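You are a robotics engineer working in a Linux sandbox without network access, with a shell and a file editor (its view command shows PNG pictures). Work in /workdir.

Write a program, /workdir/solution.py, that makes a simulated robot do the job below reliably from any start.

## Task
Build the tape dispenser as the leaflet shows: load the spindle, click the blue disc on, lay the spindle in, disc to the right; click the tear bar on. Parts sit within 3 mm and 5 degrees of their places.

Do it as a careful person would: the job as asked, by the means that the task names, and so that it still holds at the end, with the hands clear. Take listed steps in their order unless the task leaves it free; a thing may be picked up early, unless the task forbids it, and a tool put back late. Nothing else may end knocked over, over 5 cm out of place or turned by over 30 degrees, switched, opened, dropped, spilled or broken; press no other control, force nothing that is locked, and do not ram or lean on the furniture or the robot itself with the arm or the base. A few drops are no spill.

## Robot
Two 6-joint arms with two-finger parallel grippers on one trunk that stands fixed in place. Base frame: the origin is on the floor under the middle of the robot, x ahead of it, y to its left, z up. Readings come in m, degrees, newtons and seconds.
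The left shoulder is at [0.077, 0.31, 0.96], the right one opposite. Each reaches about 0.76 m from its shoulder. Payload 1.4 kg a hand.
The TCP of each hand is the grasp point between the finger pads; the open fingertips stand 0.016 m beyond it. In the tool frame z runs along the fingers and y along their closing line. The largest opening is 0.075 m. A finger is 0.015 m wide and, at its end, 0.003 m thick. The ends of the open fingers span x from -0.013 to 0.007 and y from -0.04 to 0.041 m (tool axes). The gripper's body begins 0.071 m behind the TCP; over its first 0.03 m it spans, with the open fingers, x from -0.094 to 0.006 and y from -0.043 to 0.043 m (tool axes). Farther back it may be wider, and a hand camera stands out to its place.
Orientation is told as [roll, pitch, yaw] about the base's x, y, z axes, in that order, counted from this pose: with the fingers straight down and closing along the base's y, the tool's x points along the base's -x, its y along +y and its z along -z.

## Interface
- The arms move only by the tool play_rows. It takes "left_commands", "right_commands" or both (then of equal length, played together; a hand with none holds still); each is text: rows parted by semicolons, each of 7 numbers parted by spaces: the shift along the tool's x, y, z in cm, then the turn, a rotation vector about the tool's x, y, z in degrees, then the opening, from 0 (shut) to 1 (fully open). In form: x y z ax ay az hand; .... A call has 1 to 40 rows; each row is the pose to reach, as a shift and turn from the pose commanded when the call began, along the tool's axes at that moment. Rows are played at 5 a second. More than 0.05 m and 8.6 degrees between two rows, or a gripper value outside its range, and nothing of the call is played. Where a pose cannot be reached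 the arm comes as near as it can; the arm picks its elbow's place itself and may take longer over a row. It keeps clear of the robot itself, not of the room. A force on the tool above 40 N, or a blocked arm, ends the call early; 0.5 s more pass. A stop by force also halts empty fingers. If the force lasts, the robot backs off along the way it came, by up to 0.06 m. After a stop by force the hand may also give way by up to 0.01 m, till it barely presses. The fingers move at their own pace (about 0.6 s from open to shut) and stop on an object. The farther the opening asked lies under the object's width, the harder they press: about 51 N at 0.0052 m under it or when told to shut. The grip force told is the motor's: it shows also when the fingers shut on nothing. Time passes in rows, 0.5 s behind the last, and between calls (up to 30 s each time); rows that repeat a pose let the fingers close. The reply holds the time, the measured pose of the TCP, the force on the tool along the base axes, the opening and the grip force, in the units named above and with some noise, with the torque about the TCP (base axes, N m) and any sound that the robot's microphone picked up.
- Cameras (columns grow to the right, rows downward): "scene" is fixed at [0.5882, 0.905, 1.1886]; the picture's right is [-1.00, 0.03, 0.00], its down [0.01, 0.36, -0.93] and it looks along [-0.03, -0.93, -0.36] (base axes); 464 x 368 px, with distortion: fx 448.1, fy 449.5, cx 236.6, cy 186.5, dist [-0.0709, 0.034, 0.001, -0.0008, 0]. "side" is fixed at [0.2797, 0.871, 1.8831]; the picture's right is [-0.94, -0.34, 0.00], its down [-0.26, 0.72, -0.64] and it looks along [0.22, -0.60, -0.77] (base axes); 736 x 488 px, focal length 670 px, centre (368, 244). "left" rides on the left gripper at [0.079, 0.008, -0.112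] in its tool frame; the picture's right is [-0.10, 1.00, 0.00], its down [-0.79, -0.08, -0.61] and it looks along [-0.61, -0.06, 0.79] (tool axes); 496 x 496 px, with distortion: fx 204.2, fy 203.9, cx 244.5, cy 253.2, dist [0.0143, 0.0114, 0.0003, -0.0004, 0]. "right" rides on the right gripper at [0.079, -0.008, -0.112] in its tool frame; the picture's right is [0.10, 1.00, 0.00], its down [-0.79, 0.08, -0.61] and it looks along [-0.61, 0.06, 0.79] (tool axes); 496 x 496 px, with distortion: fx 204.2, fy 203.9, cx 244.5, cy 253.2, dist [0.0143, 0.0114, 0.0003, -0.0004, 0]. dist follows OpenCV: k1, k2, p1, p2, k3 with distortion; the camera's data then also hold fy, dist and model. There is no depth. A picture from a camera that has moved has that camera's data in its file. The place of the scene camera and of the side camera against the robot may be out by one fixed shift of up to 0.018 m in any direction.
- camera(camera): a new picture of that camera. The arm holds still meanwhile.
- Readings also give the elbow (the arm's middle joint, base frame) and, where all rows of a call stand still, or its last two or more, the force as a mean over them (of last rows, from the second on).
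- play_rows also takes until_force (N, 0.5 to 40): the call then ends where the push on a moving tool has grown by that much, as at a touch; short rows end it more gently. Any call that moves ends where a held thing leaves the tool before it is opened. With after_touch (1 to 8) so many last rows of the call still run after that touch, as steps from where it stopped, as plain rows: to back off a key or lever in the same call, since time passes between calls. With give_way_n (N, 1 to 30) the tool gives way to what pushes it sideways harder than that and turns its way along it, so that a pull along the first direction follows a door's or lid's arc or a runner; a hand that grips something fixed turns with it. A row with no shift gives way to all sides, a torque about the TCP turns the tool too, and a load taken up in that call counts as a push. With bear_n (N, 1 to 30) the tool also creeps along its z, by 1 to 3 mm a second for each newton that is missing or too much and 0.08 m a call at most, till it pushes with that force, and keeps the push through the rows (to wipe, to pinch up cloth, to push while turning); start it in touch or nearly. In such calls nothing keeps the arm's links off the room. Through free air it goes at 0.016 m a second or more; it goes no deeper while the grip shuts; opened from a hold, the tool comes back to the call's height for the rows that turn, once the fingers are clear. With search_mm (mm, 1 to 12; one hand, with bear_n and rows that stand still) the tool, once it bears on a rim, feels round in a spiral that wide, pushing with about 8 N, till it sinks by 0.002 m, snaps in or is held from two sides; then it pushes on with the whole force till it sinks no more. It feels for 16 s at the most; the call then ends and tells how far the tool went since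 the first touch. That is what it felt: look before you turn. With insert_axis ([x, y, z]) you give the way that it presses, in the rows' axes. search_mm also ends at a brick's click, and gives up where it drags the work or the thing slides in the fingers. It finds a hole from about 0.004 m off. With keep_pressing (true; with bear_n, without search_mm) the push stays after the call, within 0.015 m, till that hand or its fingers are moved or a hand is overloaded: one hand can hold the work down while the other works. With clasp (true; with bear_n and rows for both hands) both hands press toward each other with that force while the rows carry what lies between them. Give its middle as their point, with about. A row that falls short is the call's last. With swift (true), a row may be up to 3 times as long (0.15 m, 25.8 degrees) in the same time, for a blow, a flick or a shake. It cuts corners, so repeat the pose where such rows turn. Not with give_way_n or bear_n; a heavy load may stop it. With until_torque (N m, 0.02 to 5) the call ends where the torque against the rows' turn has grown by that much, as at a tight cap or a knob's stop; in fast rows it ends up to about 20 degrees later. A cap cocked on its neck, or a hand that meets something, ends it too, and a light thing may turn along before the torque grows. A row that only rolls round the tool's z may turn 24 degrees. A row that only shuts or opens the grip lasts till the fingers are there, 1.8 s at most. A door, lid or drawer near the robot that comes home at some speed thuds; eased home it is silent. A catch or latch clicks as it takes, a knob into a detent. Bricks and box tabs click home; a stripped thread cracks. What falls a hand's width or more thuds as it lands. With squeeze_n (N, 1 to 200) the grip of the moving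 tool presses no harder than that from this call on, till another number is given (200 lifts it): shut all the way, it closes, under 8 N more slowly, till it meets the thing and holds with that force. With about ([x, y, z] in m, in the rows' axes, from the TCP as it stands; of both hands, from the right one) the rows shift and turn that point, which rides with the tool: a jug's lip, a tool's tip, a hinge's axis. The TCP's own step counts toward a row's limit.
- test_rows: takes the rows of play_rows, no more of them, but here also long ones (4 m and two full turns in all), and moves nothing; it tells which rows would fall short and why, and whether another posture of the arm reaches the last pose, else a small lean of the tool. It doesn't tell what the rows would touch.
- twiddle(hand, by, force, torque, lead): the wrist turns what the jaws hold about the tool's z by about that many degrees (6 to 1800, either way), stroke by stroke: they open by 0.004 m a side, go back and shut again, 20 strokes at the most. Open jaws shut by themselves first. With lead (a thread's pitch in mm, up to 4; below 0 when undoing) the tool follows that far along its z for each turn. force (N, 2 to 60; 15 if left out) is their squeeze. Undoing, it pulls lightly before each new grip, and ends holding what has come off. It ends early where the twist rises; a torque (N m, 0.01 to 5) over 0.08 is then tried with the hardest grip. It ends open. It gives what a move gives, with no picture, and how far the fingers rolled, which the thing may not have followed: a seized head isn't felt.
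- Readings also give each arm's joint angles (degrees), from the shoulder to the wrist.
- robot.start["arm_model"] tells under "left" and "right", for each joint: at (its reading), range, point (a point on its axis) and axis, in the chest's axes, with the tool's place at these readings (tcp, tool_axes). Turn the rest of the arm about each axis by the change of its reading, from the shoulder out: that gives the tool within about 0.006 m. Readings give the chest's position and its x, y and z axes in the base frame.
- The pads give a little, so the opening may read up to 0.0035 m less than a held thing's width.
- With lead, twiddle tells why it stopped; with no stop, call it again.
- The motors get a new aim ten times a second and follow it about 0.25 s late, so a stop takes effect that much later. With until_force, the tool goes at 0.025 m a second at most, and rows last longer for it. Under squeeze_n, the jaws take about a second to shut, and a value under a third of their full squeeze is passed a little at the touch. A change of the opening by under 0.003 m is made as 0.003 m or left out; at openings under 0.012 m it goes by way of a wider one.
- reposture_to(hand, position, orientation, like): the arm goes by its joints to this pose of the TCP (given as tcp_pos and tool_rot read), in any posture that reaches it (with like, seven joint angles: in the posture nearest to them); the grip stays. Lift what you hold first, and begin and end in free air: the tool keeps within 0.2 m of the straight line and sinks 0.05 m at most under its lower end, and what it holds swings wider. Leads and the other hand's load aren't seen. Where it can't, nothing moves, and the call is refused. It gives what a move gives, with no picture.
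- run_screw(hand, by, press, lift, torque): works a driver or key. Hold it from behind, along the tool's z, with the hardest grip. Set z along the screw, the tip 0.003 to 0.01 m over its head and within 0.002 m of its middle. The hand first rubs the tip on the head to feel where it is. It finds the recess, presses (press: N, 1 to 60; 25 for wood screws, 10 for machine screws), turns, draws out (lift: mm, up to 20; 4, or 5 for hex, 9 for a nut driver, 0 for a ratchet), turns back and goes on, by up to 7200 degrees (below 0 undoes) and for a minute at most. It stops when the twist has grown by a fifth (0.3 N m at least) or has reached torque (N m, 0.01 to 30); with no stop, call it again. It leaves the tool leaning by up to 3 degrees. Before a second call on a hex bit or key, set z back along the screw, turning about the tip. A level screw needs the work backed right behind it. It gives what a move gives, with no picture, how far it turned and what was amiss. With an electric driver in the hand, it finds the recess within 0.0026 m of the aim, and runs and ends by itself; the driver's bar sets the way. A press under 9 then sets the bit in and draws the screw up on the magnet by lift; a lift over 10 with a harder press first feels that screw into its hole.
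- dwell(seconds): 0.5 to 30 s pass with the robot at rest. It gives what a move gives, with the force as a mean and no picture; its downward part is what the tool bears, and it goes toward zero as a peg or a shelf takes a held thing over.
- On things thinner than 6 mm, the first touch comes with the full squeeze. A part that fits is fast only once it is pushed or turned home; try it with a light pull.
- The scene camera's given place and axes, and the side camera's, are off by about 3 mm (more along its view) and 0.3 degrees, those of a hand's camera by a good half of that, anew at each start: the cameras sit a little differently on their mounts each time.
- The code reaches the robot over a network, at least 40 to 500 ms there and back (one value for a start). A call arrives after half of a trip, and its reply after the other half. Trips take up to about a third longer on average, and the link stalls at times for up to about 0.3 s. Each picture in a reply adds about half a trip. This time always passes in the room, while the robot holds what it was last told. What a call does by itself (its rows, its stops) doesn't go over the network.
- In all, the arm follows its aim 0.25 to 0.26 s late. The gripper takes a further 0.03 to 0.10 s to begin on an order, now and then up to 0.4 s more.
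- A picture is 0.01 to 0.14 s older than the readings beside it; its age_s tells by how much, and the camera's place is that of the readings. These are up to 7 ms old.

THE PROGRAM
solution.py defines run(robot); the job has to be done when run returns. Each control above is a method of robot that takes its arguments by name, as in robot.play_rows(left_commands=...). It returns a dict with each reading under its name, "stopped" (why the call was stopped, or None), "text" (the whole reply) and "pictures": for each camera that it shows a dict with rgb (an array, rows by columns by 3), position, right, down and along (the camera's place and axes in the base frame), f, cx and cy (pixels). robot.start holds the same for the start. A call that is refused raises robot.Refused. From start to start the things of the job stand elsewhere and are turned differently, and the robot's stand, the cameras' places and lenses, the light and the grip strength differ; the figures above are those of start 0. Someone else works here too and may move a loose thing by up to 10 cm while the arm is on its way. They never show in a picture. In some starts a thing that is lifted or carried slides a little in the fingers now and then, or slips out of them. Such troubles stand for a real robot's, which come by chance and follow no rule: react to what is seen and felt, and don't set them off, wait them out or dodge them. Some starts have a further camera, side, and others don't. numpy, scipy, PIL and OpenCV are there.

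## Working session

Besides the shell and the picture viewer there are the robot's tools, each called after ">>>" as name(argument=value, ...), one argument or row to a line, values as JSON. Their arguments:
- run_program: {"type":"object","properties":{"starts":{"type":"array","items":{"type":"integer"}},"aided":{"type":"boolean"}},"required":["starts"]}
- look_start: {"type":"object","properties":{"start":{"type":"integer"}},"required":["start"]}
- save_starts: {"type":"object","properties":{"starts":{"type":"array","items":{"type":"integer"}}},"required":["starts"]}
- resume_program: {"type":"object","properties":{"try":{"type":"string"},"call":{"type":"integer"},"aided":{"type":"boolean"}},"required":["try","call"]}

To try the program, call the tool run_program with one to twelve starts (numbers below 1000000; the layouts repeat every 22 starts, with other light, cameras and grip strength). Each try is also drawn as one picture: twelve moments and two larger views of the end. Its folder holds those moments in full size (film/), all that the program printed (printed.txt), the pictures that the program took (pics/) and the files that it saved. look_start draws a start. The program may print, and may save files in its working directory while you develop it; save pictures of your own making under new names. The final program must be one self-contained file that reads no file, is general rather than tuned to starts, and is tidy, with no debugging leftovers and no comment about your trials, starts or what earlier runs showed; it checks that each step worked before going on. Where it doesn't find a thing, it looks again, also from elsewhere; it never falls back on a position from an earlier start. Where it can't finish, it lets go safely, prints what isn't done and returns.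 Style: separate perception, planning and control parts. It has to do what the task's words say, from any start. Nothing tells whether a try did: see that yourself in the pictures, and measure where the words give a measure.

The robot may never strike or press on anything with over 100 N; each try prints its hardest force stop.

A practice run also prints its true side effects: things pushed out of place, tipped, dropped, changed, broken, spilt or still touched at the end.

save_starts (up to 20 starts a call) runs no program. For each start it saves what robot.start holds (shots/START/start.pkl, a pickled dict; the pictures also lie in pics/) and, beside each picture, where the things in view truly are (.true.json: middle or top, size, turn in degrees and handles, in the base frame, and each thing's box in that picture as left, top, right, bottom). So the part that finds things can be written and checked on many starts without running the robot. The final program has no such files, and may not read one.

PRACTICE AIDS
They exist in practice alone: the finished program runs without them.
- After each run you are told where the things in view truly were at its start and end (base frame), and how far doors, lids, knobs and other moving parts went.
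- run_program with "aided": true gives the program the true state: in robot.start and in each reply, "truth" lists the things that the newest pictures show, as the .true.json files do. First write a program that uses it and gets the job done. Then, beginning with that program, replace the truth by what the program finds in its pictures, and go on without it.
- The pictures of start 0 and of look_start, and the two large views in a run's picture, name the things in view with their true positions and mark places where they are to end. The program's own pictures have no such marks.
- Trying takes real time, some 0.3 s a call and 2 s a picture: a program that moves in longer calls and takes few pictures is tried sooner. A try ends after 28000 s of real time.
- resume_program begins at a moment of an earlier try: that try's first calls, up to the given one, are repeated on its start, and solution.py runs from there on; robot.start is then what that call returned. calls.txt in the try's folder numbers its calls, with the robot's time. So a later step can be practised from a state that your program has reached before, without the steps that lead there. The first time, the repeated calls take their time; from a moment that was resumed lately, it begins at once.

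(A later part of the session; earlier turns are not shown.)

```bash
cd /workdir; ls; wc -l src/*.py dev/*.py; cat src/a_geometry.py
```

```text
akin.py
dev
ex1.py
ex2.py
ex3.py
ex_base.py
kin.py
lib.py
m
pics
runs
shots
solution.py
src
start0
v
  133 src/a_geometry.py
  268 src/b_models.py
  167 src/c_filter.py
  258 src/d_vision.py
  113 src/e_finder.py
   31 dev/dl.py
   42 dev/fing.py
   18 dev/rec.py
   25 dev/survey.py
   15 dev/t1.py
   12 dev/t2.py
   20 dev/t3.py
   13 dev/t4.py
 1115 total
"""Builds the tape dispenser with two arms and their hand cameras.

Geometry    poses, solid shapes, the parts, the hand and the arm
Perception  one filter over all parts and the arms' errors, fed by edges in the pictures
Planning    grips, resting places and collision-free paths
Control     arm moves, picking, fitting, and the job's steps with their checks
"""
import cv2
import numpy as np
from scipy.spatial import ConvexHull
from scipy.spatial.transform import Rotation

# ======================================================================================
# Geometry
# ======================================================================================

MM = 1e-3
DEG = np.pi / 180
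X, Y, Z = np.eye(3)
SIDES = ("left", "right")
SIGN = {"left": 1, "right": -1}
DOWN = np.diag([-1.0, 1.0, -1.0])


def unit(v):
    return v / np.linalg.norm(v, axis=-1, keepdims=True)


def rotation(vector):
    return Rotation.from_rotvec(vector).as_matrix()


def pose(R=np.eye(3), p=(0, 0, 0)):
    """A 4 x 4 pose, or a stack of them."""
    R, p = np.asarray(R, float), np.asarray(p, float)
    T = np.zeros(np.broadcast_shapes(R.shape[:-2], p.shape[:-1]) + (4, 4))
    T[..., :3, :3], T[..., :3, 3], T[..., 3, 3] = R, p, 1
    return T


def shift(x=0.0, y=0.0, z=0.0):
    return pose(p=np.stack(np.broadcast_arrays(x, y, z), -1))


def turn(axis, degrees):
    return pose(rotation(np.multiply.outer(np.asarray(degrees) * DEG, axis)))


def inverse(T):
    R = np.swapaxes(T[..., :3, :3], -1, -2)
    return pose(R, -(R @ T[..., :3, 3:])[..., 0])


def apply(T, points):
    return points @ np.swapaxes(T[..., :3, :3], -1, -2) + T[..., None, :3, 3]


def twist_of(T):
    """The shift and the rotation vector of a pose."""
    return np.concatenate([T[..., :3, 3], Rotation.from_matrix(T[..., :3, :3]).as_rotvec()], -1)


def pose_of(twist):
    return pose(rotation(twist[..., 3:]), twist[..., :3])


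def adjoint(T):
    """Carries a small twist from the frame T into the frame that T is given in."""
    R = T[:3, :3]
    return np.block([[R, np.cross(T[:3, 3], R.T).T], [np.zeros((3, 3)), R]])


def angle_between(a, b):
    return np.arccos(np.clip(np.sum(unit(a) * unit(b), -1), -1, 1)) / DEG


def tool_pose(position, roll_pitch_yaw):
    return pose(Rotation.from_euler("xyz", roll_pitch_yaw, degrees=True).as_matrix() @ DOWN, position)


class Kinematics:
    """One arm: base turn, shoulder, elbow, wrist pitch, wrist yaw and roll."""

    UPPER, FORE, FORE_OFFSET, WRIST, SHOULDER = 0.264, 0.245, 0.06, 0.074, 0.02
    TOOL = np.array([0.044, 0, 0.1663])
    LINKS = np.array([[0, 0, 0], [SHOULDER, 0, 0], [0, 0, UPPER], [-FORE_OFFSET, 0, FORE], [0, 0, WRIST], [0, 0, 0]])
    AXES = np.array([Z, Y, Y, Y, -X, Z])
    LIMITS = np.array([[-140, 140], [-88, 118], [2, 175], [-88, 88], [-88, 88], [-118, 118]]) * DEG

    def __init__(self, start, side):
        points = start["arm_model"][side]["point"]
        self.root = np.array([*points[0][:2], points[1][2]]) + start["chest position"]

    def chain(self, q):
        """The tool's pose, and each joint's point and axis, for one set of angles or a stack."""
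        q = np.asarray(q)
        R = np.broadcast_to(np.eye(3), q.shape[:-1] + (3, 3))
        p, points, axes = self.root, [], []
        for j, (link, axis) in enumerate(zip(self.LINKS, self.AXES)):
            p = p + R @ link
            points.append(p)
            axes.append(R @ axis)
            R = R @ rotation(np.multiply.outer(q[..., j], axis))
        return pose(R, p + R @ self.TOOL), np.stack(points, -2), np.stack(axes, -2)

    def forward(self, q):
        return self.chain(q)[0]

    def jacobian(self, q, point):
        """How a point that rides with the tool shifts, and how the tool turns, with each joint."""
        _, points, axes = self.chain(q)
        return np.r_[np.cross(axes, point - points).T, axes.T]

    def solve(self, T):
        """The angles for a pose or a stack. Out of reach, the elbow comes out beyond straight."""
        wrist = T[..., :3, 3] - T[..., :3, :3] @ self.TOOL - self.root
        base = np.arctan2(wrist[..., 1], wrist[..., 0])
        R = rotation(np.multiply.outer(-base, Z)) @ T[..., :3, :3]
        yaw = np.arcsin(np.clip(R[..., 1, 2], -1, 1))
        pitch = np.arctan2(R[..., 0, 2], R[..., 2, 2]) % (2 * np.pi)
        roll = np.arctan2(R[..., 1, 0], R[..., 1, 1])
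        out = np.hypot(wrist[..., 0], wrist[..., 1]) - self.SHOULDER - self.WRIST * np.sin(pitch)
        up = wrist[..., 2] - self.WRIST * np.cos(pitch)
        fore, crook = np.hypot(self.FORE, self.FORE_OFFSET), np.arctan2(self.FORE_OFFSET, self.FORE)
        bend = np.arccos(np.clip((out**2 + up**2 - self.UPPER**2 - fore**2) / (2 * self.UPPER * fore), -1, 1))
        shoulder = np.arctan2(out, up) - np.arctan2(fore * np.sin(bend), self.UPPER + fore * np.cos(bend))
        return np.stack([base, shoulder, bend + crook, pitch - shoulder - bend - crook, yaw, roll], -1)

    def margin(self, q):
        """Degrees left to the nearest joint limit or to a stretched elbow."""
        limits = self.LIMITS.copy()
        limits[2, 0] = 30 * DEG
        return np.minimum(q - limits[:, 0], limits[:, 1] - q).min(-1) / DEG
```

```bash
cd /workdir; cat src/b_models.py
```

```text
CLOTH, WOOD, GREEN, BLUE, RED, YELLOW, CREAM, BLACK, GREY, STEEL, HAND = range(11)
FAR = 9.0


class Polytope:
    def __init__(self, corners):
        self.corners = np.array(corners, float) * MM
        planes = np.unique(np.round(ConvexHull(self.corners).equations, 7), axis=0)
        self.normals, self.offsets = planes[:, :3], -planes[:, 3:]

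    def span(self, eye, rays):
        """Where each ray enters and leaves."""
        slope = self.normals @ rays.T + 1e-12
        reach = (self.offsets - self.normals @ eye[:, None]) / slope
        return np.where(slope < 0, reach, -FAR).max(0), np.where(slope > 0, reach, FAR).min(0)

    def distance(self, points):
        return (self.normals @ points.T - self.offsets).max(0)


class Cylinder:
    def __init__(self, diameter, low, high, at):
        self.at, self.radius, self.low, self.high = np.array(at) * MM, diameter / 2 * MM, low * MM, high * MM
        self.corners = np.array([[*(self.at - self.radius), self.low], [*(self.at + self.radius), self.high]])

    def span(self, eye, rays):
        offset = eye[:2] - self.at
        a, b = rays[:, 0] ** 2 + rays[:, 1] ** 2 + 1e-12, rays[:, :2] @ offset
        square = b * b - a * (offset @ offset - self.radius**2)
        half = np.sqrt(np.maximum(square, 0))
        caps = (np.array([[self.low], [self.high]]) - eye[2]) / (rays[:, 2] + 1e-12)
        enter = np.where(square > 0, np.maximum((-b - half) / a, caps.min(0)), FAR)
        return enter, np.minimum((-b + half) / a, caps.max(0))

    def distance(self, points):
        outward = np.hypot(*(points[:, :2] - self.at).T) - self.radius
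        return np.maximum(outward, np.maximum(self.low - points[:, 2], points[:, 2] - self.high))


class Shape:
    """Coloured solids with holes, built from sizes in mm. A piece without colour is a hole in the last solid."""

    def __init__(self):
        self.solids, self.lines, self.circles, self.walls = [], [], [], []
        self.low, self.high = np.full(3, FAR), np.full(3, -FAR)

    def add(self, piece, colour):
        if colour is None:
            self.solids[-1][2].append(piece)
        else:
            self.solids.append((piece, colour, []))
            self.low, self.high = np.minimum(self.low, piece.corners.min(0)), np.maximum(self.high, piece.corners.max(0))
        return self

    def prism(self, outline, low, high, colour=None, axis=2, edges=True):
        bottom, top = (np.insert(np.array(outline, float), axis, level, 1) for level in (low, high))
        if edges:
            ends = np.r_[np.roll(bottom, 1, 0), np.roll(top, 1, 0), top]
            self.lines += list(np.stack([np.r_[bottom, top, bottom], ends], 1) * MM)
        return self.add(Polytope(np.r_[bottom, top]), colour)

    def box(self, x, y, length, width, low, high, colour=None, edges=True):
        outline = [(x + i * length / 2, y + j * width / 2) for i, j in ((-1, -1), (1, -1), (1, 1), (-1, 1))]
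        return self.prism(outline, low, high, colour, edges=edges)

    def cylinder(self, diameter, low, high, colour=None, at=(0, 0), rims=(True, True)):
        piece = Cylinder(diameter, low, high, at)
        self.circles += [(*piece.at, z, piece.radius) for z, rim in zip((piece.low, piece.high), rims) if rim]
        if colour is not None and rims[0]:
            self.walls.append(piece)
        return self.add(piece, colour)

    @property
    def middle(self):
        return (self.low + self.high) / 2

    @property
    def radius(self):
        return np.linalg.norm(self.high - self.low) / 2

    def cast(self, eye, rays):
        """The range and the colour at which each ray first meets the shape."""
        ranges, colours = np.full(len(rays), FAR), np.full(len(rays), CLOTH)
        for piece, colour, holes in self.solids:
            enter, leave = piece.span(eye, rays)
            for hole in holes:
                first, last = hole.span(eye, rays)
                enter = np.where((first <= enter + 1e-6) & (last > enter), last, enter)
            hit = (enter < leave - 1e-6) & (enter > 0) & (enter < ranges)
            ranges[hit], colours[hit] = enter[hit], colour
        return ranges, colours

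    def distance(self, points):
        """A lower bound of each point's distance from the shape; negative inside."""
        nearest = np.full(len(points), FAR)
        for piece, _, holes in self.solids:
            gap = piece.distance(points)
            for hole in holes:
                gap = np.maximum(gap, -hole.distance(points))
            nearest = np.minimum(nearest, gap)
        return nearest

    def edges(self, spacing, eye=None):
        """Points along the edges with their directions; given an eye, also along the outlines of round walls."""
        lines = list(self.lines)
        for wall in self.walls if eye is not None else ():
            toward = eye[:2] - wall.at
            spread = np.arccos(min(1, wall.radius / np.linalg.norm(toward)))
            for angle in np.arctan2(toward[1], toward[0]) + np.array([-spread, spread]):
                foot = wall.at + wall.radius * np.array([np.cos(angle), np.sin(angle)])
                lines.append(np.array([(*foot, wall.low), (*foot, wall.high)]))
        points, directions = [np.zeros((0, 3))], [np.zeros((0, 3))]
        for start, end in lines:
            count = round(np.linalg.norm(end - start) / spacing)
            points.append(start + np.outer((np.arange(count) + 0.5) / max(count, 1), end - start))
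            directions.append(np.tile(end - start, (count, 1)))
        for *centre, radius in self.circles:
            angle = np.linspace(0, 2 * np.pi, round(2 * np.pi * radius / spacing), endpoint=False)
            points.append(centre + radius * np.c_[np.cos(angle), np.sin(angle), 0 * angle])
            directions.append(np.c_[-np.sin(angle), np.cos(angle), 0 * angle])
        return np.concatenate(points), unit(np.concatenate(directions))


class Kind:
    """A sort of thing: its shape, the turns that leave it the same, and the ways in which it can lie."""

    def __init__(self, shape, colours, symmetry, tilts=((X, 0),)):
        self.shape, self.colours, self.symmetry = shape, np.atleast_1d(colours), symmetry
        self.round = len(symmetry) > 2
        self.outline = shape.edges(6 * MM)[0]
        self.rests = [turn(axis, degrees) for axis, degrees in tilts]
        for rest in self.rests:
            rest[2, 3] = -apply(rest, self.outline)[:, 2].min()
            rest[:2, 3] = -(rest[:3, :3] @ shape.middle)[:2]


# The base's x runs from its post to its back, so the dispenser's right is -y.
SLOT_X, SLOT_Y, SLOT_FLOOR, BASE_TOP = 35, 48.5, 8, 30
POST_X, POST_TOP, RIDGE_TOP = -88, 88, 97
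BOARD_TOP, HOLDER_X, HOLDER_Y, HOLDER_TOP = 8, 70, 28, 24
SOCKET, SOCKET_TOP, KEY_DEPTH = (-60, -60), 43.7, 9
PLATE_TOP, NOTCH_FLOOR = 93, 70
KEY_FOOT, FLANGE_TOP, DRUM_TOP, BOSS_TOP, SPINDLE_TOP, PIN = 26, 38.5, 99.8, 114, 139, 12
BAR_TOP, BLADE_TOP = 15, 19.5


def base_shape():
    shape = Shape().box(0, 0, 210, 132, 2, BASE_TOP, GREEN)
    for side in (-1, 1):
        shape.box(SLOT_X, side * SLOT_Y, 57.4, 8.8, SLOT_FLOOR, BASE_TOP)
    shape.box(POST_X, 0, 22, 70, BASE_TOP, POST_TOP, GREEN).box(POST_X, 0, 5.6, 57.4, POST_TOP, RIDGE_TOP, GREEN)
    return shape.box(POST_X - 11.1, 0, 0.2, 60, 45, 75.5, STEEL)


def plate_board_shape():
    shape = Shape().box(0, 0, 240, 150, 1.5, BOARD_TOP, WOOD).box(HOLDER_X, 0, 70, 100, BOARD_TOP, HOLDER_TOP, WOOD)
    for side in (-1, 1):
        shape.box(-20 + side * 24.2, 0, 5, 92, BOARD_TOP, 16, WOOD)
    return shape


def roll_board_shape():
    shape = Shape().box(0, 0, 250, 240, 1.5, BOARD_TOP, WOOD).box(*SOCKET, 49.4, 49.4, BOARD_TOP, SOCKET_TOP, WOOD)
    shape.box(*SOCKET, 25.3, 25.3, SOCKET_TOP - KEY_DEPTH, SOCKET_TOP)
    shape.cylinder(13.5, BOARD_TOP, SOCKET_TOP - KEY_DEPTH, at=SOCKET)
    for x, y in ((-60, 60), (65, 60), (65, -60)):
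        for side in (-1, 1):
            shape.box(x + side * 24.2, y, 5, 100, BOARD_TOP, 16, WOOD)
    return shape


def plate_shape():
    def mirrored(half):
        return half + [(-x, z) for x, z in half[::-1]]

    shape = Shape().prism(mirrored([(28, 0), (28, 38), (20.3, PLATE_TOP)]), -4, 4, GREY, axis=1)
    shape.prism(mirrored([(10.5, PLATE_TOP), (6.5, PLATE_TOP - 7)]), -4, 4, axis=1)
    return shape.prism(mirrored([(6.5, PLATE_TOP - 7), (6.5, NOTCH_FLOOR + 3), (3.2, NOTCH_FLOOR)]), -4, 4, axis=1)


def spindle_shape():
    shape = Shape().cylinder(PIN, 0, KEY_FOOT, STEEL).cylinder(28, KEY_FOOT, 35.5, CREAM, rims=(False, False))
    shape.cylinder(90, 35.5, FLANGE_TOP, CREAM).cylinder(73.5, FLANGE_TOP, 96, CREAM, rims=(True, False))
    shape.cylinder(69.6, 96, DRUM_TOP, CREAM, rims=(False, True)).cylinder(17.4, DRUM_TOP, BOSS_TOP, CREAM)
    return shape.cylinder(PIN, BOSS_TOP, SPINDLE_TOP, STEEL)


def roll_shape(colour):
    shape = Shape().cylinder(97, -12, 12, colour).cylinder(80.5, -12, 12)
    return shape.cylinder(80.5, -12, 12, WOOD, rims=(False, False)).cylinder(76, -12, 12)


def disc_shape():
    shape = Shape().cylinder(90, 0, 4, BLUE).cylinder(19, 0, 4, rims=(False, False))
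    return shape.cylinder(42, 4, 14, BLUE).cylinder(19, 0, 14)


def bar_shape():
    shape = Shape().box(0, 0, 18, 70, 0, BAR_TOP, BLACK).box(0, 0, 6.6, 58.4, 0, RIDGE_TOP - POST_TOP)
    return shape.box(0, 0, 1.2, 64, BAR_TOP, BLADE_TOP, STEEL, edges=False)


ONCE, TWICE, ROUND = turn(Z, [0]), turn(Z, [0, 180]), turn(Z, np.arange(0, 360, 15))
RING = np.r_[ROUND, turn(X, 180) @ ROUND]
PLATE = Kind(plate_shape(), GREY, TWICE, ((X, 0), (X, 90)))
KINDS = {
    "base": Kind(base_shape(), GREEN, ONCE),
    "plate board": Kind(plate_board_shape(), WOOD, ONCE),
    "roll board": Kind(roll_board_shape(), WOOD, ONCE),
    "spindle": Kind(spindle_shape(), CREAM, ROUND, ((X, 0), (X, 99))),
    "red roll": Kind(roll_shape(RED), RED, RING, ((X, 0), (X, 90))),
    "yellow roll": Kind(roll_shape(YELLOW), YELLOW, RING, ((X, 0), (X, 90))),
    "disc": Kind(disc_shape(), BLUE, ROUND, ((X, 0), (X, 180))),
    "first plate": PLATE,
    "second plate": PLATE,
    "spacer": Kind(Shape().cylinder(92, -5, 5, BLACK).cylinder(76, -5, 5), BLACK, RING),
    "tear bar": Kind(bar_shape(), BLACK, TWICE, ((Y, 0), (Y, 90), (Y, 180))),
}
FIXTURES = ("base", "plate board", "roll board")

# A finger from its tip up, in mm along the tool's z: how thick it is, and the x of its far edge.
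FULL_OPENING, FINGER_TIP, FINGER_FRONT = 0.075, 16, 8
FINGER_BACK = np.array([(16, 3), (-10, 6), (-17, 8), (-54, 24)])
FINGER_EDGE = np.array([(16, -6), (2, -13), (-21, -29), (-48, -50), (-63, -62)])
# The two lines that bound an open finger in its own camera's picture (x, y beyond the gripping face, z).
FINGER_OUTLINE = (
    [(10.35, 19.74, -52), (10.1, 15.94, -42), (9.86, 12.01, -32), (9.66, 8.92, -24), (9.49, 6.12, -17),
     (9.31, 4.65, -10), (9.01, 2.85, 2), (8.86, 1.96, 8), (8.72, 0.46, 14)],
    [(-5.5, 0.09, 15), (-8.5, -0.33, 9), (-12, -0.93, 2), (-19.4, -0.85, -8), (-29, -0.49, -21), (-50, 0.21, -48)],
)


def finger_profile(table, z):
    return np.interp(-z, -table[:, 0], table[:, 1])


def hand_shape(opening, side):
    """What the hand hides from the cameras, a little enlarged."""
    shape, half = Shape(), opening / 2 / MM
    section = [(9, 6, 18), (-9, 6, 18), (9, 27, -52), (-58, 27, -52), (9, 27, -76), (-72, 27, -76)]
    for k in (-1, 1):
        shape.add(Polytope([(x, k * (half + y), z) for x, back, z in section for y in (-2, back)]), HAND)
    shape.box(-15, SIGN[side] * (half - 17), 48, 42, -78, -62, HAND, edges=False)
    return shape.box(-44, 0, 106, 90, -92, -73, HAND, edges=False).box(-44, 0, 64, 64, -200, -92, HAND, edges=False)


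def finger_outline():
    """The open fingers' outline, each line drawn so that its normal points away from the finger."""
    shape = Shape()
    for k in (-1, 1):
        for line in FINGER_OUTLINE:
            path = ((np.array(line) + 37.45 * Y) * (1, k, 1))[::-k] * MM
            shape.lines += list(np.stack([path[:-1], path[1:]], 1))
    return shape


def hand_spheres(opening):
    """The hand as spheres (x, y, z, radius) for clearance checks."""
    half, spheres = opening / 2 / MM, []
    for z in (16, 12, 8, 4, 0, -5, -11, -18, -26, -35, -45, -55, -65):
        far, slack = finger_profile(FINGER_EDGE, z), max(0, -z / 20)
        for x in np.linspace(far, FINGER_FRONT, 2 + int((FINGER_FRONT - far) / (5 - z / 6))):
            spheres += [(x, k * (half + y), z, slack) for k in (-1, 1) for y in (0, finger_profile(FINGER_BACK, z))]
    spheres += [(x, y, -78, 13) for x in np.linspace(-84, -4, 6) for y in np.linspace(-36, 36, 5)]
    spheres += [(-44, 0, z, 38) for z in (-115, -140, -166)] + [(84, 0, -120, 26), (45, 0, -125, 24), (10, 0, -120, 24)]
    return np.array(spheres) * MM
```

```bash
cd /workdir; cat src/c_filter.py
```

```text
# ======================================================================================
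# Perception
# ======================================================================================

TABLE_HEIGHT = 0.75


def spread(shift_mm, turn_degrees):
    """Standard deviations of a twist."""
    return np.r_[np.broadcast_to(shift_mm, 3) * MM, np.broadcast_to(turn_degrees, 3) * DEG]


def read_pose(reply, side):
    return tool_pose(reply[side + "_tcp_pos"], reply[side + "_tool_rot"])


def camera_pose(picture):
    axes = np.array([picture["right"], picture["down"], picture["along"]]).T
    return pose(Rotation.from_matrix(axes).as_matrix(), picture["position"])


class Node:
    """A frame that rides on its parent. Its error is a small twist in its own axes."""

    def __init__(self, parent, local, slot):
        self.parent, self.local, self.slot = parent, local, slot

    def basis(self):
        return np.eye(6)

    def nudge(self, step):
        self.local = self.local @ pose_of(step)


class Joints(Node):
    """The frame at the end of an arm. Its error is an offset in each joint's reading."""

    def __init__(self, parent, kinematics, slot):
        super().__init__(parent, pose(), slot)
        self.kinematics, self.angles, self.offsets = kinematics, np.zeros(6), np.zeros(6)

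    def basis(self):
        jacobian = self.kinematics.jacobian(self.angles + self.offsets, self.local[:3, 3])
        return np.kron(np.eye(2), self.local[:3, :3].T) @ jacobian

    def nudge(self, step):
        self.offsets = self.offsets + step
        self.local = self.kinematics.forward(self.angles + self.offsets)


class Scene:
    """Where the things, the hands and their cameras are, with one covariance for all (a Kalman filter)."""

    JOINT_OFFSET, ROOT, MOUNT = 2.5 * DEG, spread(2, 0.3), spread((1.2, 1.2, 2), 0.12)
    SAG, SAG_RANGE = spread(1.5, 0.3), 1.5  # what offsets don't explain, and over how many radians it changes

    def __init__(self, start):
        self.nodes, self.found, self.opening = {}, set(), dict.fromkeys(SIDES, FULL_OPENING)
        self.kinematics = {side: Kinematics(start, side) for side in SIDES}
        self.mounts = {side: inverse(read_pose(start, side)) @ camera_pose(start["pictures"][side]) for side in SIDES}
        deviations = []

        def add(name, kind, parent, local, deviation):
            self.nodes[name] = kind(parent, local, slice(6 * len(self.nodes), 6 * len(self.nodes) + 6))
            deviations.append(np.broadcast_to(deviation, 6))

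        add("table", Node, None, shift(z=TABLE_HEIGHT), spread((0, 0, 3), (0.1, 0.1, 0)))
        for side in SIDES:
            add(side + " root", Node, None, pose(), self.ROOT)
            add(side + " joints", Joints, side + " root", self.kinematics[side], self.JOINT_OFFSET)
            add(side, Node, side + " joints", pose(), self.SAG)
            add(side + " camera", Node, side, self.mounts[side], self.MOUNT)
        for name in KINDS:
            add(name, Node, "table", pose(), 0)
        self.covariance = np.diag(np.concatenate(deviations) ** 2)
        for side in SIDES:
            self.read_arm(side, read_pose(start, side))

    def pose(self, name):
        if name is None:
            return pose()
        return self.pose(self.nodes[name].parent) @ self.nodes[name].local

    def relative(self, name, to):
        return inverse(self.pose(to)) @ self.pose(name)

    def ancestors(self, name):
        parent = self.nodes[name].parent
        return [] if parent is None else [parent] + self.ancestors(parent)

    def riders(self, name):
        """The thing and all that rides on it."""
        return [other for other in KINDS if other in self.found and name in [other] + self.ancestors(other)]

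    def sensitivity(self, name, to):
        """How the filter's errors add up to the error of one frame against another, in the first one's axes."""
        rows, own = np.zeros((6, len(self.covariance))), inverse(self.pose(name))
        for sign, end in ((1, name), (-1, to)):
            for link in [end] + self.ancestors(end):
                node = self.nodes[link]
                rows[:, node.slot] += sign * adjoint(own @ self.pose(link)) @ node.basis()
        return rows

    def uncertainty(self, name, to):
        rows = self.sensitivity(name, to)
        return rows @ self.covariance @ rows.T

    def nudge(self, step):
        for node in self.nodes.values():
            node.nudge(step[node.slot])

    def save(self):
        return {name: dict(vars(node)) for name, node in self.nodes.items()}, self.covariance.copy(), set(self.found)

    def restore(self, saved):
        for name, values in saved[0].items():
            vars(self.nodes[name]).update(values)
        self.covariance, self.found = saved[1].copy(), set(saved[2])

    def read_arm(self, side, reading):
        """Takes the tool's pose as the motors read it."""
        joints, hand, angles = self.nodes[side + " joints"], self.nodes[side], self.kinematics[side].solve(reading)
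        keep = np.exp(-np.linalg.norm(angles - joints.angles) / self.SAG_RANGE)
        joints.angles = angles
        joints.nudge(0)
        hand.local = pose_of(keep * twist_of(hand.local))
        self.covariance[hand.slot] *= keep
        self.covariance[:, hand.slot] *= keep
        self.loosen(side, self.SAG * np.sqrt(1 - keep**2))

    def angles_for(self, side, tool):
        """The joint readings at which the hand truly has this pose."""
        end = inverse(self.pose(side + " root")) @ tool @ inverse(self.nodes[side].local)
        return self.kinematics[side].solve(end) - self.nodes[side + " joints"].offsets

    def hand_at(self, side, angles):
        end = self.kinematics[side].forward(angles + self.nodes[side + " joints"].offsets)
        return self.pose(side + " root") @ end @ self.nodes[side].local

    def loosen(self, name, deviation):
        """The frame may have moved by about that much."""
        slot = self.nodes[name].slot
        self.covariance[slot, slot] += np.diag(deviation**2)

    def put(self, name, parent, local, deviation):
        """Starts a thing's estimate afresh."""
        node = self.nodes[name]
        node.parent, node.local = parent, local
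        self.covariance[node.slot] = self.covariance[:, node.slot] = 0
        self.loosen(name, deviation)
        self.found.add(name)

    def attach(self, name, parent):
        """From now on the thing rides on this parent."""
        node, change = self.nodes[name], np.eye(len(self.covariance))
        change[node.slot] = self.sensitivity(name, parent)
        node.local, node.parent = self.relative(name, parent), parent
        self.covariance = change @ self.covariance @ change.T

    def constrain(self, rows, errors, deviations):
        """Takes in measurements: rows times the filter's error equal errors, within deviations."""
        gain = self.covariance @ rows.T
        gain = gain @ np.linalg.inv(rows @ gain + np.diag(np.square(deviations)))
        self.nudge(gain @ errors)
        self.covariance = self.covariance - gain @ rows @ self.covariance
```

```bash
cd /workdir; cat src/d_vision.py
```

```text
# Ranges of log(red / green), log(blue / green) and log(green), after balancing the picture on the cloth.
COLOUR_RANGES = {
    CLOTH: ((0.08, 0.33), (0.36, 0.9), (0, 6)),
    WOOD: ((0.125, 0.38), (-0.6, -0.195), (0, 6)),
    GREEN: ((-2, -0.25), (-0.45, 0.12), (0, 6)),
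    BLUE: ((-2, -0.08), (0.25, 1.2), (0, 6)),
    RED: ((0.36, 3), (-0.35, 0.3), (0, 6)),
    YELLOW: ((0.0, 0.5), (-4, -0.55), (0, 6)),
    CREAM: ((-0.04, 0.115), (-0.25, -0.02), (4.6, 6)),
    BLACK: ((-0.1, 0.12), (-0.17, 0.22), (0, 4.8)),
    GREY: ((-0.1, 0.1), (-0.12, 0.2), (3.8, 5.5)),
    STEEL: ((-0.1, 0.12), (-0.2, 0.2), (4.2, 6)),
    HAND: ((-0.12, 0.12), (-0.17, 0.17), (0, 5)),
}
RED_SHEEN = (0.14, 0.5), (-0.11, 0.1), (4.9, 6)
CLOTH_RGB = np.array([96, 78, 136], "f4")


def colour_maps(rgb):
    """For each pixel and each colour, how well they agree (0 to 1)."""

    def features(image):
        logs = np.log(np.maximum(image, 0) + 6)
        return logs[..., 0] - logs[..., 1], logs[..., 2] - logs[..., 1], logs[..., 1]

    def agreement(values, ranges):
        depth = np.min([np.minimum(v - low, high - v) for v, (low, high) in zip(values, ranges)], 0)
        return np.clip(depth / 0.04 + 0.5, 0, 1)

    smooth = cv2.GaussianBlur(rgb, (0, 0), 0.7)
    cloth = agreement(features(smooth), COLOUR_RANGES[CLOTH]) > 0.5
    if cloth.sum() > 2000:
        gain = CLOTH_RGB / np.median(smooth[cloth], 0)
        smooth = smooth * gain / gain[1]
    values = features(smooth)
    maps = np.stack([agreement(values, COLOUR_RANGES[colour]) for colour in range(HAND + 1)], -1).astype("f4")
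    maps[..., RED] = np.maximum(maps[..., RED], agreement(values, RED_SHEEN))
    return maps


class View:
    """An undistorted picture of a hand camera. Points and rays are in the camera's axes."""

    def __init__(self, picture, side, scene):
        self.side, self.camera = side, side + " camera"
        self.focal = np.array([picture["f"], picture.get("fy", picture["f"])])
        self.centre = np.array([picture["cx"], picture["cy"]])
        self.size = np.array(picture["rgb"].shape[1::-1])
        matrix = np.r_[np.c_[np.diag(self.focal), self.centre], [Z]]
        maps = cv2.initUndistortRectifyMap(matrix, np.array(picture.get("dist", np.zeros(5)), float), None, matrix,
                                           tuple(self.size), cv2.CV_32FC1)
        self.rgb = cv2.remap(picture["rgb"].astype("f4"), *maps, cv2.INTER_CUBIC, borderMode=cv2.BORDER_REPLICATE)
        self.colours = colour_maps(self.rgb)
        self.hands = {hand: hand_shape(scene.opening[hand], hand) for hand in SIDES}
        self.beyond = ~self.shows(np.stack(maps, -1), 3)
        self.hidden = self.beyond | self.render([(self.hands[side], scene.relative(side, self.camera))])

    def project(self, points):
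        return points[..., :2] / np.maximum(points[..., 2:], 1e-3) * self.focal + self.centre

    def rays(self, pixels):
        return unit(np.c_[(pixels - self.centre) / self.focal, np.ones(len(pixels))])

    def shows(self, pixels, border=0):
        return ((pixels >= border) & (pixels <= self.size - 1 - border)).all(-1)

    def lookup(self, image, pixels):
        column, row = np.moveaxis(np.clip(np.round(pixels), 0, self.size - 1).astype(int), -1, 0)
        return image[row, column]

    def cast(self, bodies, rays):
        """The range, the colour and the body's number where each ray first meets one of the bodies."""
        ranges, colours, owners = np.full(len(rays), FAR), np.full(len(rays), CLOTH), np.full(len(rays), -1)
        for number, (shape, T) in enumerate(bodies):
            middle = T[:3, :3] @ shape.middle + T[:3, 3]
            outside = middle @ middle - shape.radius**2
            near = np.flatnonzero(rays @ middle > (np.sqrt(outside) if outside > 0 else -FAR))
            if len(near):
                reach, colour = shape.cast(-T[:3, 3] @ T[:3, :3], rays[near] @ T[:3, :3])
                first = reach < ranges[near]
                ranges[near[first]], colours[near[first]], owners[near[first]] = reach[first], colour[first], number
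        return ranges, colours, owners

    def render(self, bodies, step=3):
        """A mask of the pixels that the bodies cover."""
        rows, columns = np.mgrid[1:self.size[1]:step, 1:self.size[0]:step]
        covered = self.cast(bodies, self.rays(np.c_[columns.ravel(), rows.ravel()]))[2] >= 0
        mask = np.kron(covered.reshape(rows.shape), np.ones((step, step), bool))
        return np.pad(mask, (0, step), "edge")[:self.size[1], :self.size[0]]


class Edges:
    """Points on the edges of one frame's shape, with the places in the picture that may belong to each."""

    def __init__(self, name, points, pixels, normals, behind, ahead, outward):
        self.name, self.points, self.pixels, self.normals = name, points, pixels, normals
        self.behind, self.ahead, self.outward = behind, ahead, outward
        self.places = self.merits = self.width = None

    def keep(self, chosen):
        fields = self.points, self.pixels, self.normals, self.behind, self.ahead, self.outward
        return Edges(self.name, *(field[chosen] for field in fields))

    def search(self, view, reach, avoid):
        """Looks along each normal for steps in the picture, best with the expected colours on either side."""
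        steps = np.arange(-reach - 3, reach + 3.01, 0.5)
        grid = (self.pixels[:, None] + steps[:, None] * self.normals[:, None]).astype("f4")
        along = (self.normals[:, None, ::-1] * (1, -1)).astype("f4")
        profile = sum(cv2.remap(view.rgb, grid + k * along, None, cv2.INTER_CUBIC, borderMode=cv2.BORDER_REPLICATE)
                      for k in (-1, 0, 1)) / 3
        slope, expected, peak = np.zeros((3,) + profile.shape[:2])
        slope[:, 2:-2] = np.linalg.norm(profile[:, 4:] + profile[:, 3:-1] - profile[:, 1:-3] - profile[:, :-4], axis=2) / 3
        colours, each = view.lookup(view.colours, grid), np.arange(len(grid))
        behind, ahead = colours[each, :, self.behind], colours[each, :, self.ahead]
        change = np.maximum(behind[:, :-8] - behind[:, 8:], 0) + np.maximum(ahead[:, 8:] - ahead[:, :-8], 0)
        crease = np.maximum(behind[:, :-8], behind[:, 8:]) / 2
        expected[:, 4:-4] = np.where((self.behind != self.ahead)[:, None], change**2 / 4, crease) + 0.02
        peak[:, 6:-6] = (slope[:, 6:-6] >= slope[:, 5:-7]) & (slope[:, 6:-6] > slope[:, 7:-5])
        merit = peak * expected * slope**2 / (slope**2 + 64) * ~view.lookup(avoid, grid)
        best = np.clip(np.argsort(-merit, 1)[:, :4], 1, len(steps) - 2)
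        before, at, after = (slope[each[:, None], best + k] for k in (-1, 0, 1))
        fraction = np.clip(0.5 * (before - after) / np.minimum(before - 2 * at + after, -1e-6), -0.5, 0.5)
        self.places = steps[best] + fraction / 2 + np.sum(self.normals * self.pixels, 1)[:, None]
        self.merits = merit[each[:, None], best]
        return self

    def pull(self, pixels, width):
        """How far each point is drawn along its normal, and how surely (0 to 1)."""
        gaps = self.places - np.sum(self.normals * pixels, 1)[:, None]
        weights = self.merits * np.exp(-0.5 * (gaps / width) ** 2)
        total = weights.sum(1)
        return (weights * gaps).sum(1) / (total + 1e-12), total / (total + 0.1)


class Fit:
    """Fits the scene to the edges in one picture. The filter's covariance changes only at commit."""

    STAGES = ((30, (14, 10, 7, 5)), (10, (5, 3.5, 2.5, 1.8)), (3, (1.4, 1.0, 0.7, 0.7)))
    FINGERS = finger_outline()

    def __init__(self, scene, view):
        self.scene, self.view, self.matched = scene, view, {}
        self.moved = np.zeros(len(scene.covariance))
        self.information = np.zeros_like(scene.covariance)

    def save(self):
        return self.scene.save(), self.moved.copy(), dict(self.matched)

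    def restore(self, saved):
        self.scene.restore(saved[0])
        self.moved, self.matched = saved[1].copy(), dict(saved[2])

    def put(self, name, parent, local, deviation):
        self.scene.put(name, parent, local, deviation)
        self.moved[self.scene.nodes[name].slot] = 0

    def bodies(self):
        scene, view = self.scene, self.view
        shapes = {name: KINDS[name].shape for name in KINDS if name in scene.found} | view.hands
        return {name: (shape, scene.relative(name, view.camera)) for name, shape in shapes.items()}

    def in_picture(self, shape, T, spacing):
        """A shape's edge points within the picture: in its own axes, as pixels, their normals and ranges."""
        eye = -T[:3, 3] @ T[:3, :3]
        points, directions = shape.edges(spacing * np.linalg.norm(eye - shape.middle) / self.view.focal[0], eye)
        seen = apply(T, points)
        pixels = self.view.project(seen)
        along = self.view.project(apply(T, points + 1e-4 * directions)) - pixels + 1e-12
        good = (seen[:, 2] > 0.03) & self.view.shows(pixels, 4) & ~self.view.lookup(self.view.beyond, pixels)
        return points[good], pixels[good], unit(along[good, ::-1] * (1, -1)), np.linalg.norm(seen[good], axis=1)

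    def edges(self, name, bodies, creases):
        """The thing's edges that should be in sight."""
        points, pixels, normals, ranges = self.in_picture(*bodies[name], 3)
        beside = pixels + np.multiply.outer((-0.02, 0.02, -1.5, 1.5, -3.5, 3.5), normals)
        hits = self.view.cast(list(bodies.values()), self.view.rays(beside.reshape(-1, 2)))
        reach, colours, owners = (field.reshape(6, -1) for field in hits)
        seen = (reach[:2].max(0) > ranges - 0.4 * MM) & (np.abs(reach[:2] - ranges).min(0) < MM)
        own = owners == list(bodies).index(name)
        plain = (colours[2:] == colours[2]).all(0)
        useful = (colours[2:4] != HAND).all(0) & ((colours[2] != colours[3]) | (plain & creases))
        edges = Edges(name, points, pixels, normals, colours[2], colours[3], 1.0 * own[2] - own[3])
        return edges.keep(seen & useful)

    def finger_edges(self):
        points, directions = self.FINGERS.edges(2 * MM)
        T = self.scene.relative(self.view.side, self.view.camera)
        pixels = self.view.project(apply(T, points))
        normals = unit((self.view.project(apply(T, points + 1e-4 * directions)) - pixels)[:, ::-1] * (1, -1))
        ahead = self.view.lookup(self.view.colours, pixels + 6 * normals).argmax(1)
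        edges = Edges(self.view.side, points, pixels, normals, np.full(len(points), HAND), ahead, np.ones(len(points)))
        return edges.keep(ahead <= CREAM)

    def equations(self, edges):
        """What the edges say on the twist of their frame against the camera."""
        T = self.scene.relative(edges.name, self.view.camera)
        seen = apply(T, edges.points)
        gaps, sureness = edges.pull(self.view.project(seen), edges.width)
        scaled = edges.normals * self.view.focal / seen[:, 2:]
        slope = np.c_[scaled, -np.sum(scaled * seen[:, :2], 1) / seen[:, 2]] @ T[:3, :3]
        rows = np.c_[slope, np.cross(edges.points, slope), edges.outward]
        weights = sureness / (edges.width**2 * (1 + sureness.sum() / 100))
        matrix, vector = rows.T @ (rows * weights[:, None]), rows.T @ (weights * gaps)
        # An outline may look wider or narrower all round by a fraction of a pixel.
        share = matrix[:6, 6] / (matrix[6, 6] + 0.3**-2)
        return matrix[:6, :6] - np.outer(share, matrix[6, :6]), vector[:6] - share * vector[6]

    def solve(self, active, widths):
        scene = self.scene
        rows = {name: scene.sensitivity(name, self.view.camera) for name in self.matched}
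        for width in widths:
            for edges in active:
                edges.width = width
            self.information, pull = np.zeros_like(scene.covariance), np.zeros_like(self.moved)
            for name, edges in self.matched.items():
                matrix, vector = self.equations(edges)
                self.information += rows[name].T @ matrix @ rows[name]
                pull += rows[name].T @ vector
            moved = np.linalg.solve(np.eye(len(pull)) + scene.covariance @ self.information,
                                    scene.covariance @ (pull + self.information @ self.moved))
            scene.nudge(moved - self.moved)
            self.moved = moved

    def run(self, names, first_stage=1, fingers=False):
        """Draws these things onto their edges, from coarse to fine. What was matched before keeps its say."""
        view = self.view
        for reach, widths in self.STAGES[first_stage:]:
            bodies = self.bodies()
            active = [self.edges(name, bodies, creases=reach < 5) for name in names]
            active = [edges.search(view, reach, view.hidden) for edges in active if len(edges.points) > 5]
            if fingers and len((edges := self.finger_edges()).points) > 20:
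                active.append(edges.search(view, min(reach, 10), view.beyond))
            self.drop(names)
            self.matched |= {edges.name: edges for edges in active}
            self.solve(active, widths)

    def drop(self, names):
        self.matched = {name: edges for name, edges in self.matched.items() if name not in names}

    def support(self, names, creases=False):
        """How many edge points of these things should be in sight, and which share of them is."""
        bodies, sure = self.bodies(), [np.zeros(0)]
        for edges in (self.edges(name, bodies, creases) for name in names):
            if len(edges.points):
                sureness = edges.search(self.view, 3, self.view.hidden).pull(edges.pixels, 0.8)[1]
                inward = -np.where(edges.outward < 0, -1, 1)[:, None] * edges.normals
                own, each = np.where(edges.outward < 0, edges.ahead, edges.behind), np.arange(len(sureness))
                colour = [self.view.lookup(self.view.colours, edges.pixels + k * inward)[each, own] for k in (1, 2, 3)]
                sure.append(sureness * (0.3 + 0.7 * np.max(colour, 0)))
        sure = np.concatenate(sure)
        return len(sure), sure.sum() / max(len(sure), 1)

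    def commit(self):
        covariance = self.scene.covariance
        covariance = np.linalg.solve(np.eye(len(covariance)) + covariance @ self.information, covariance)
        self.scene.covariance = (covariance + covariance.T) / 2
```

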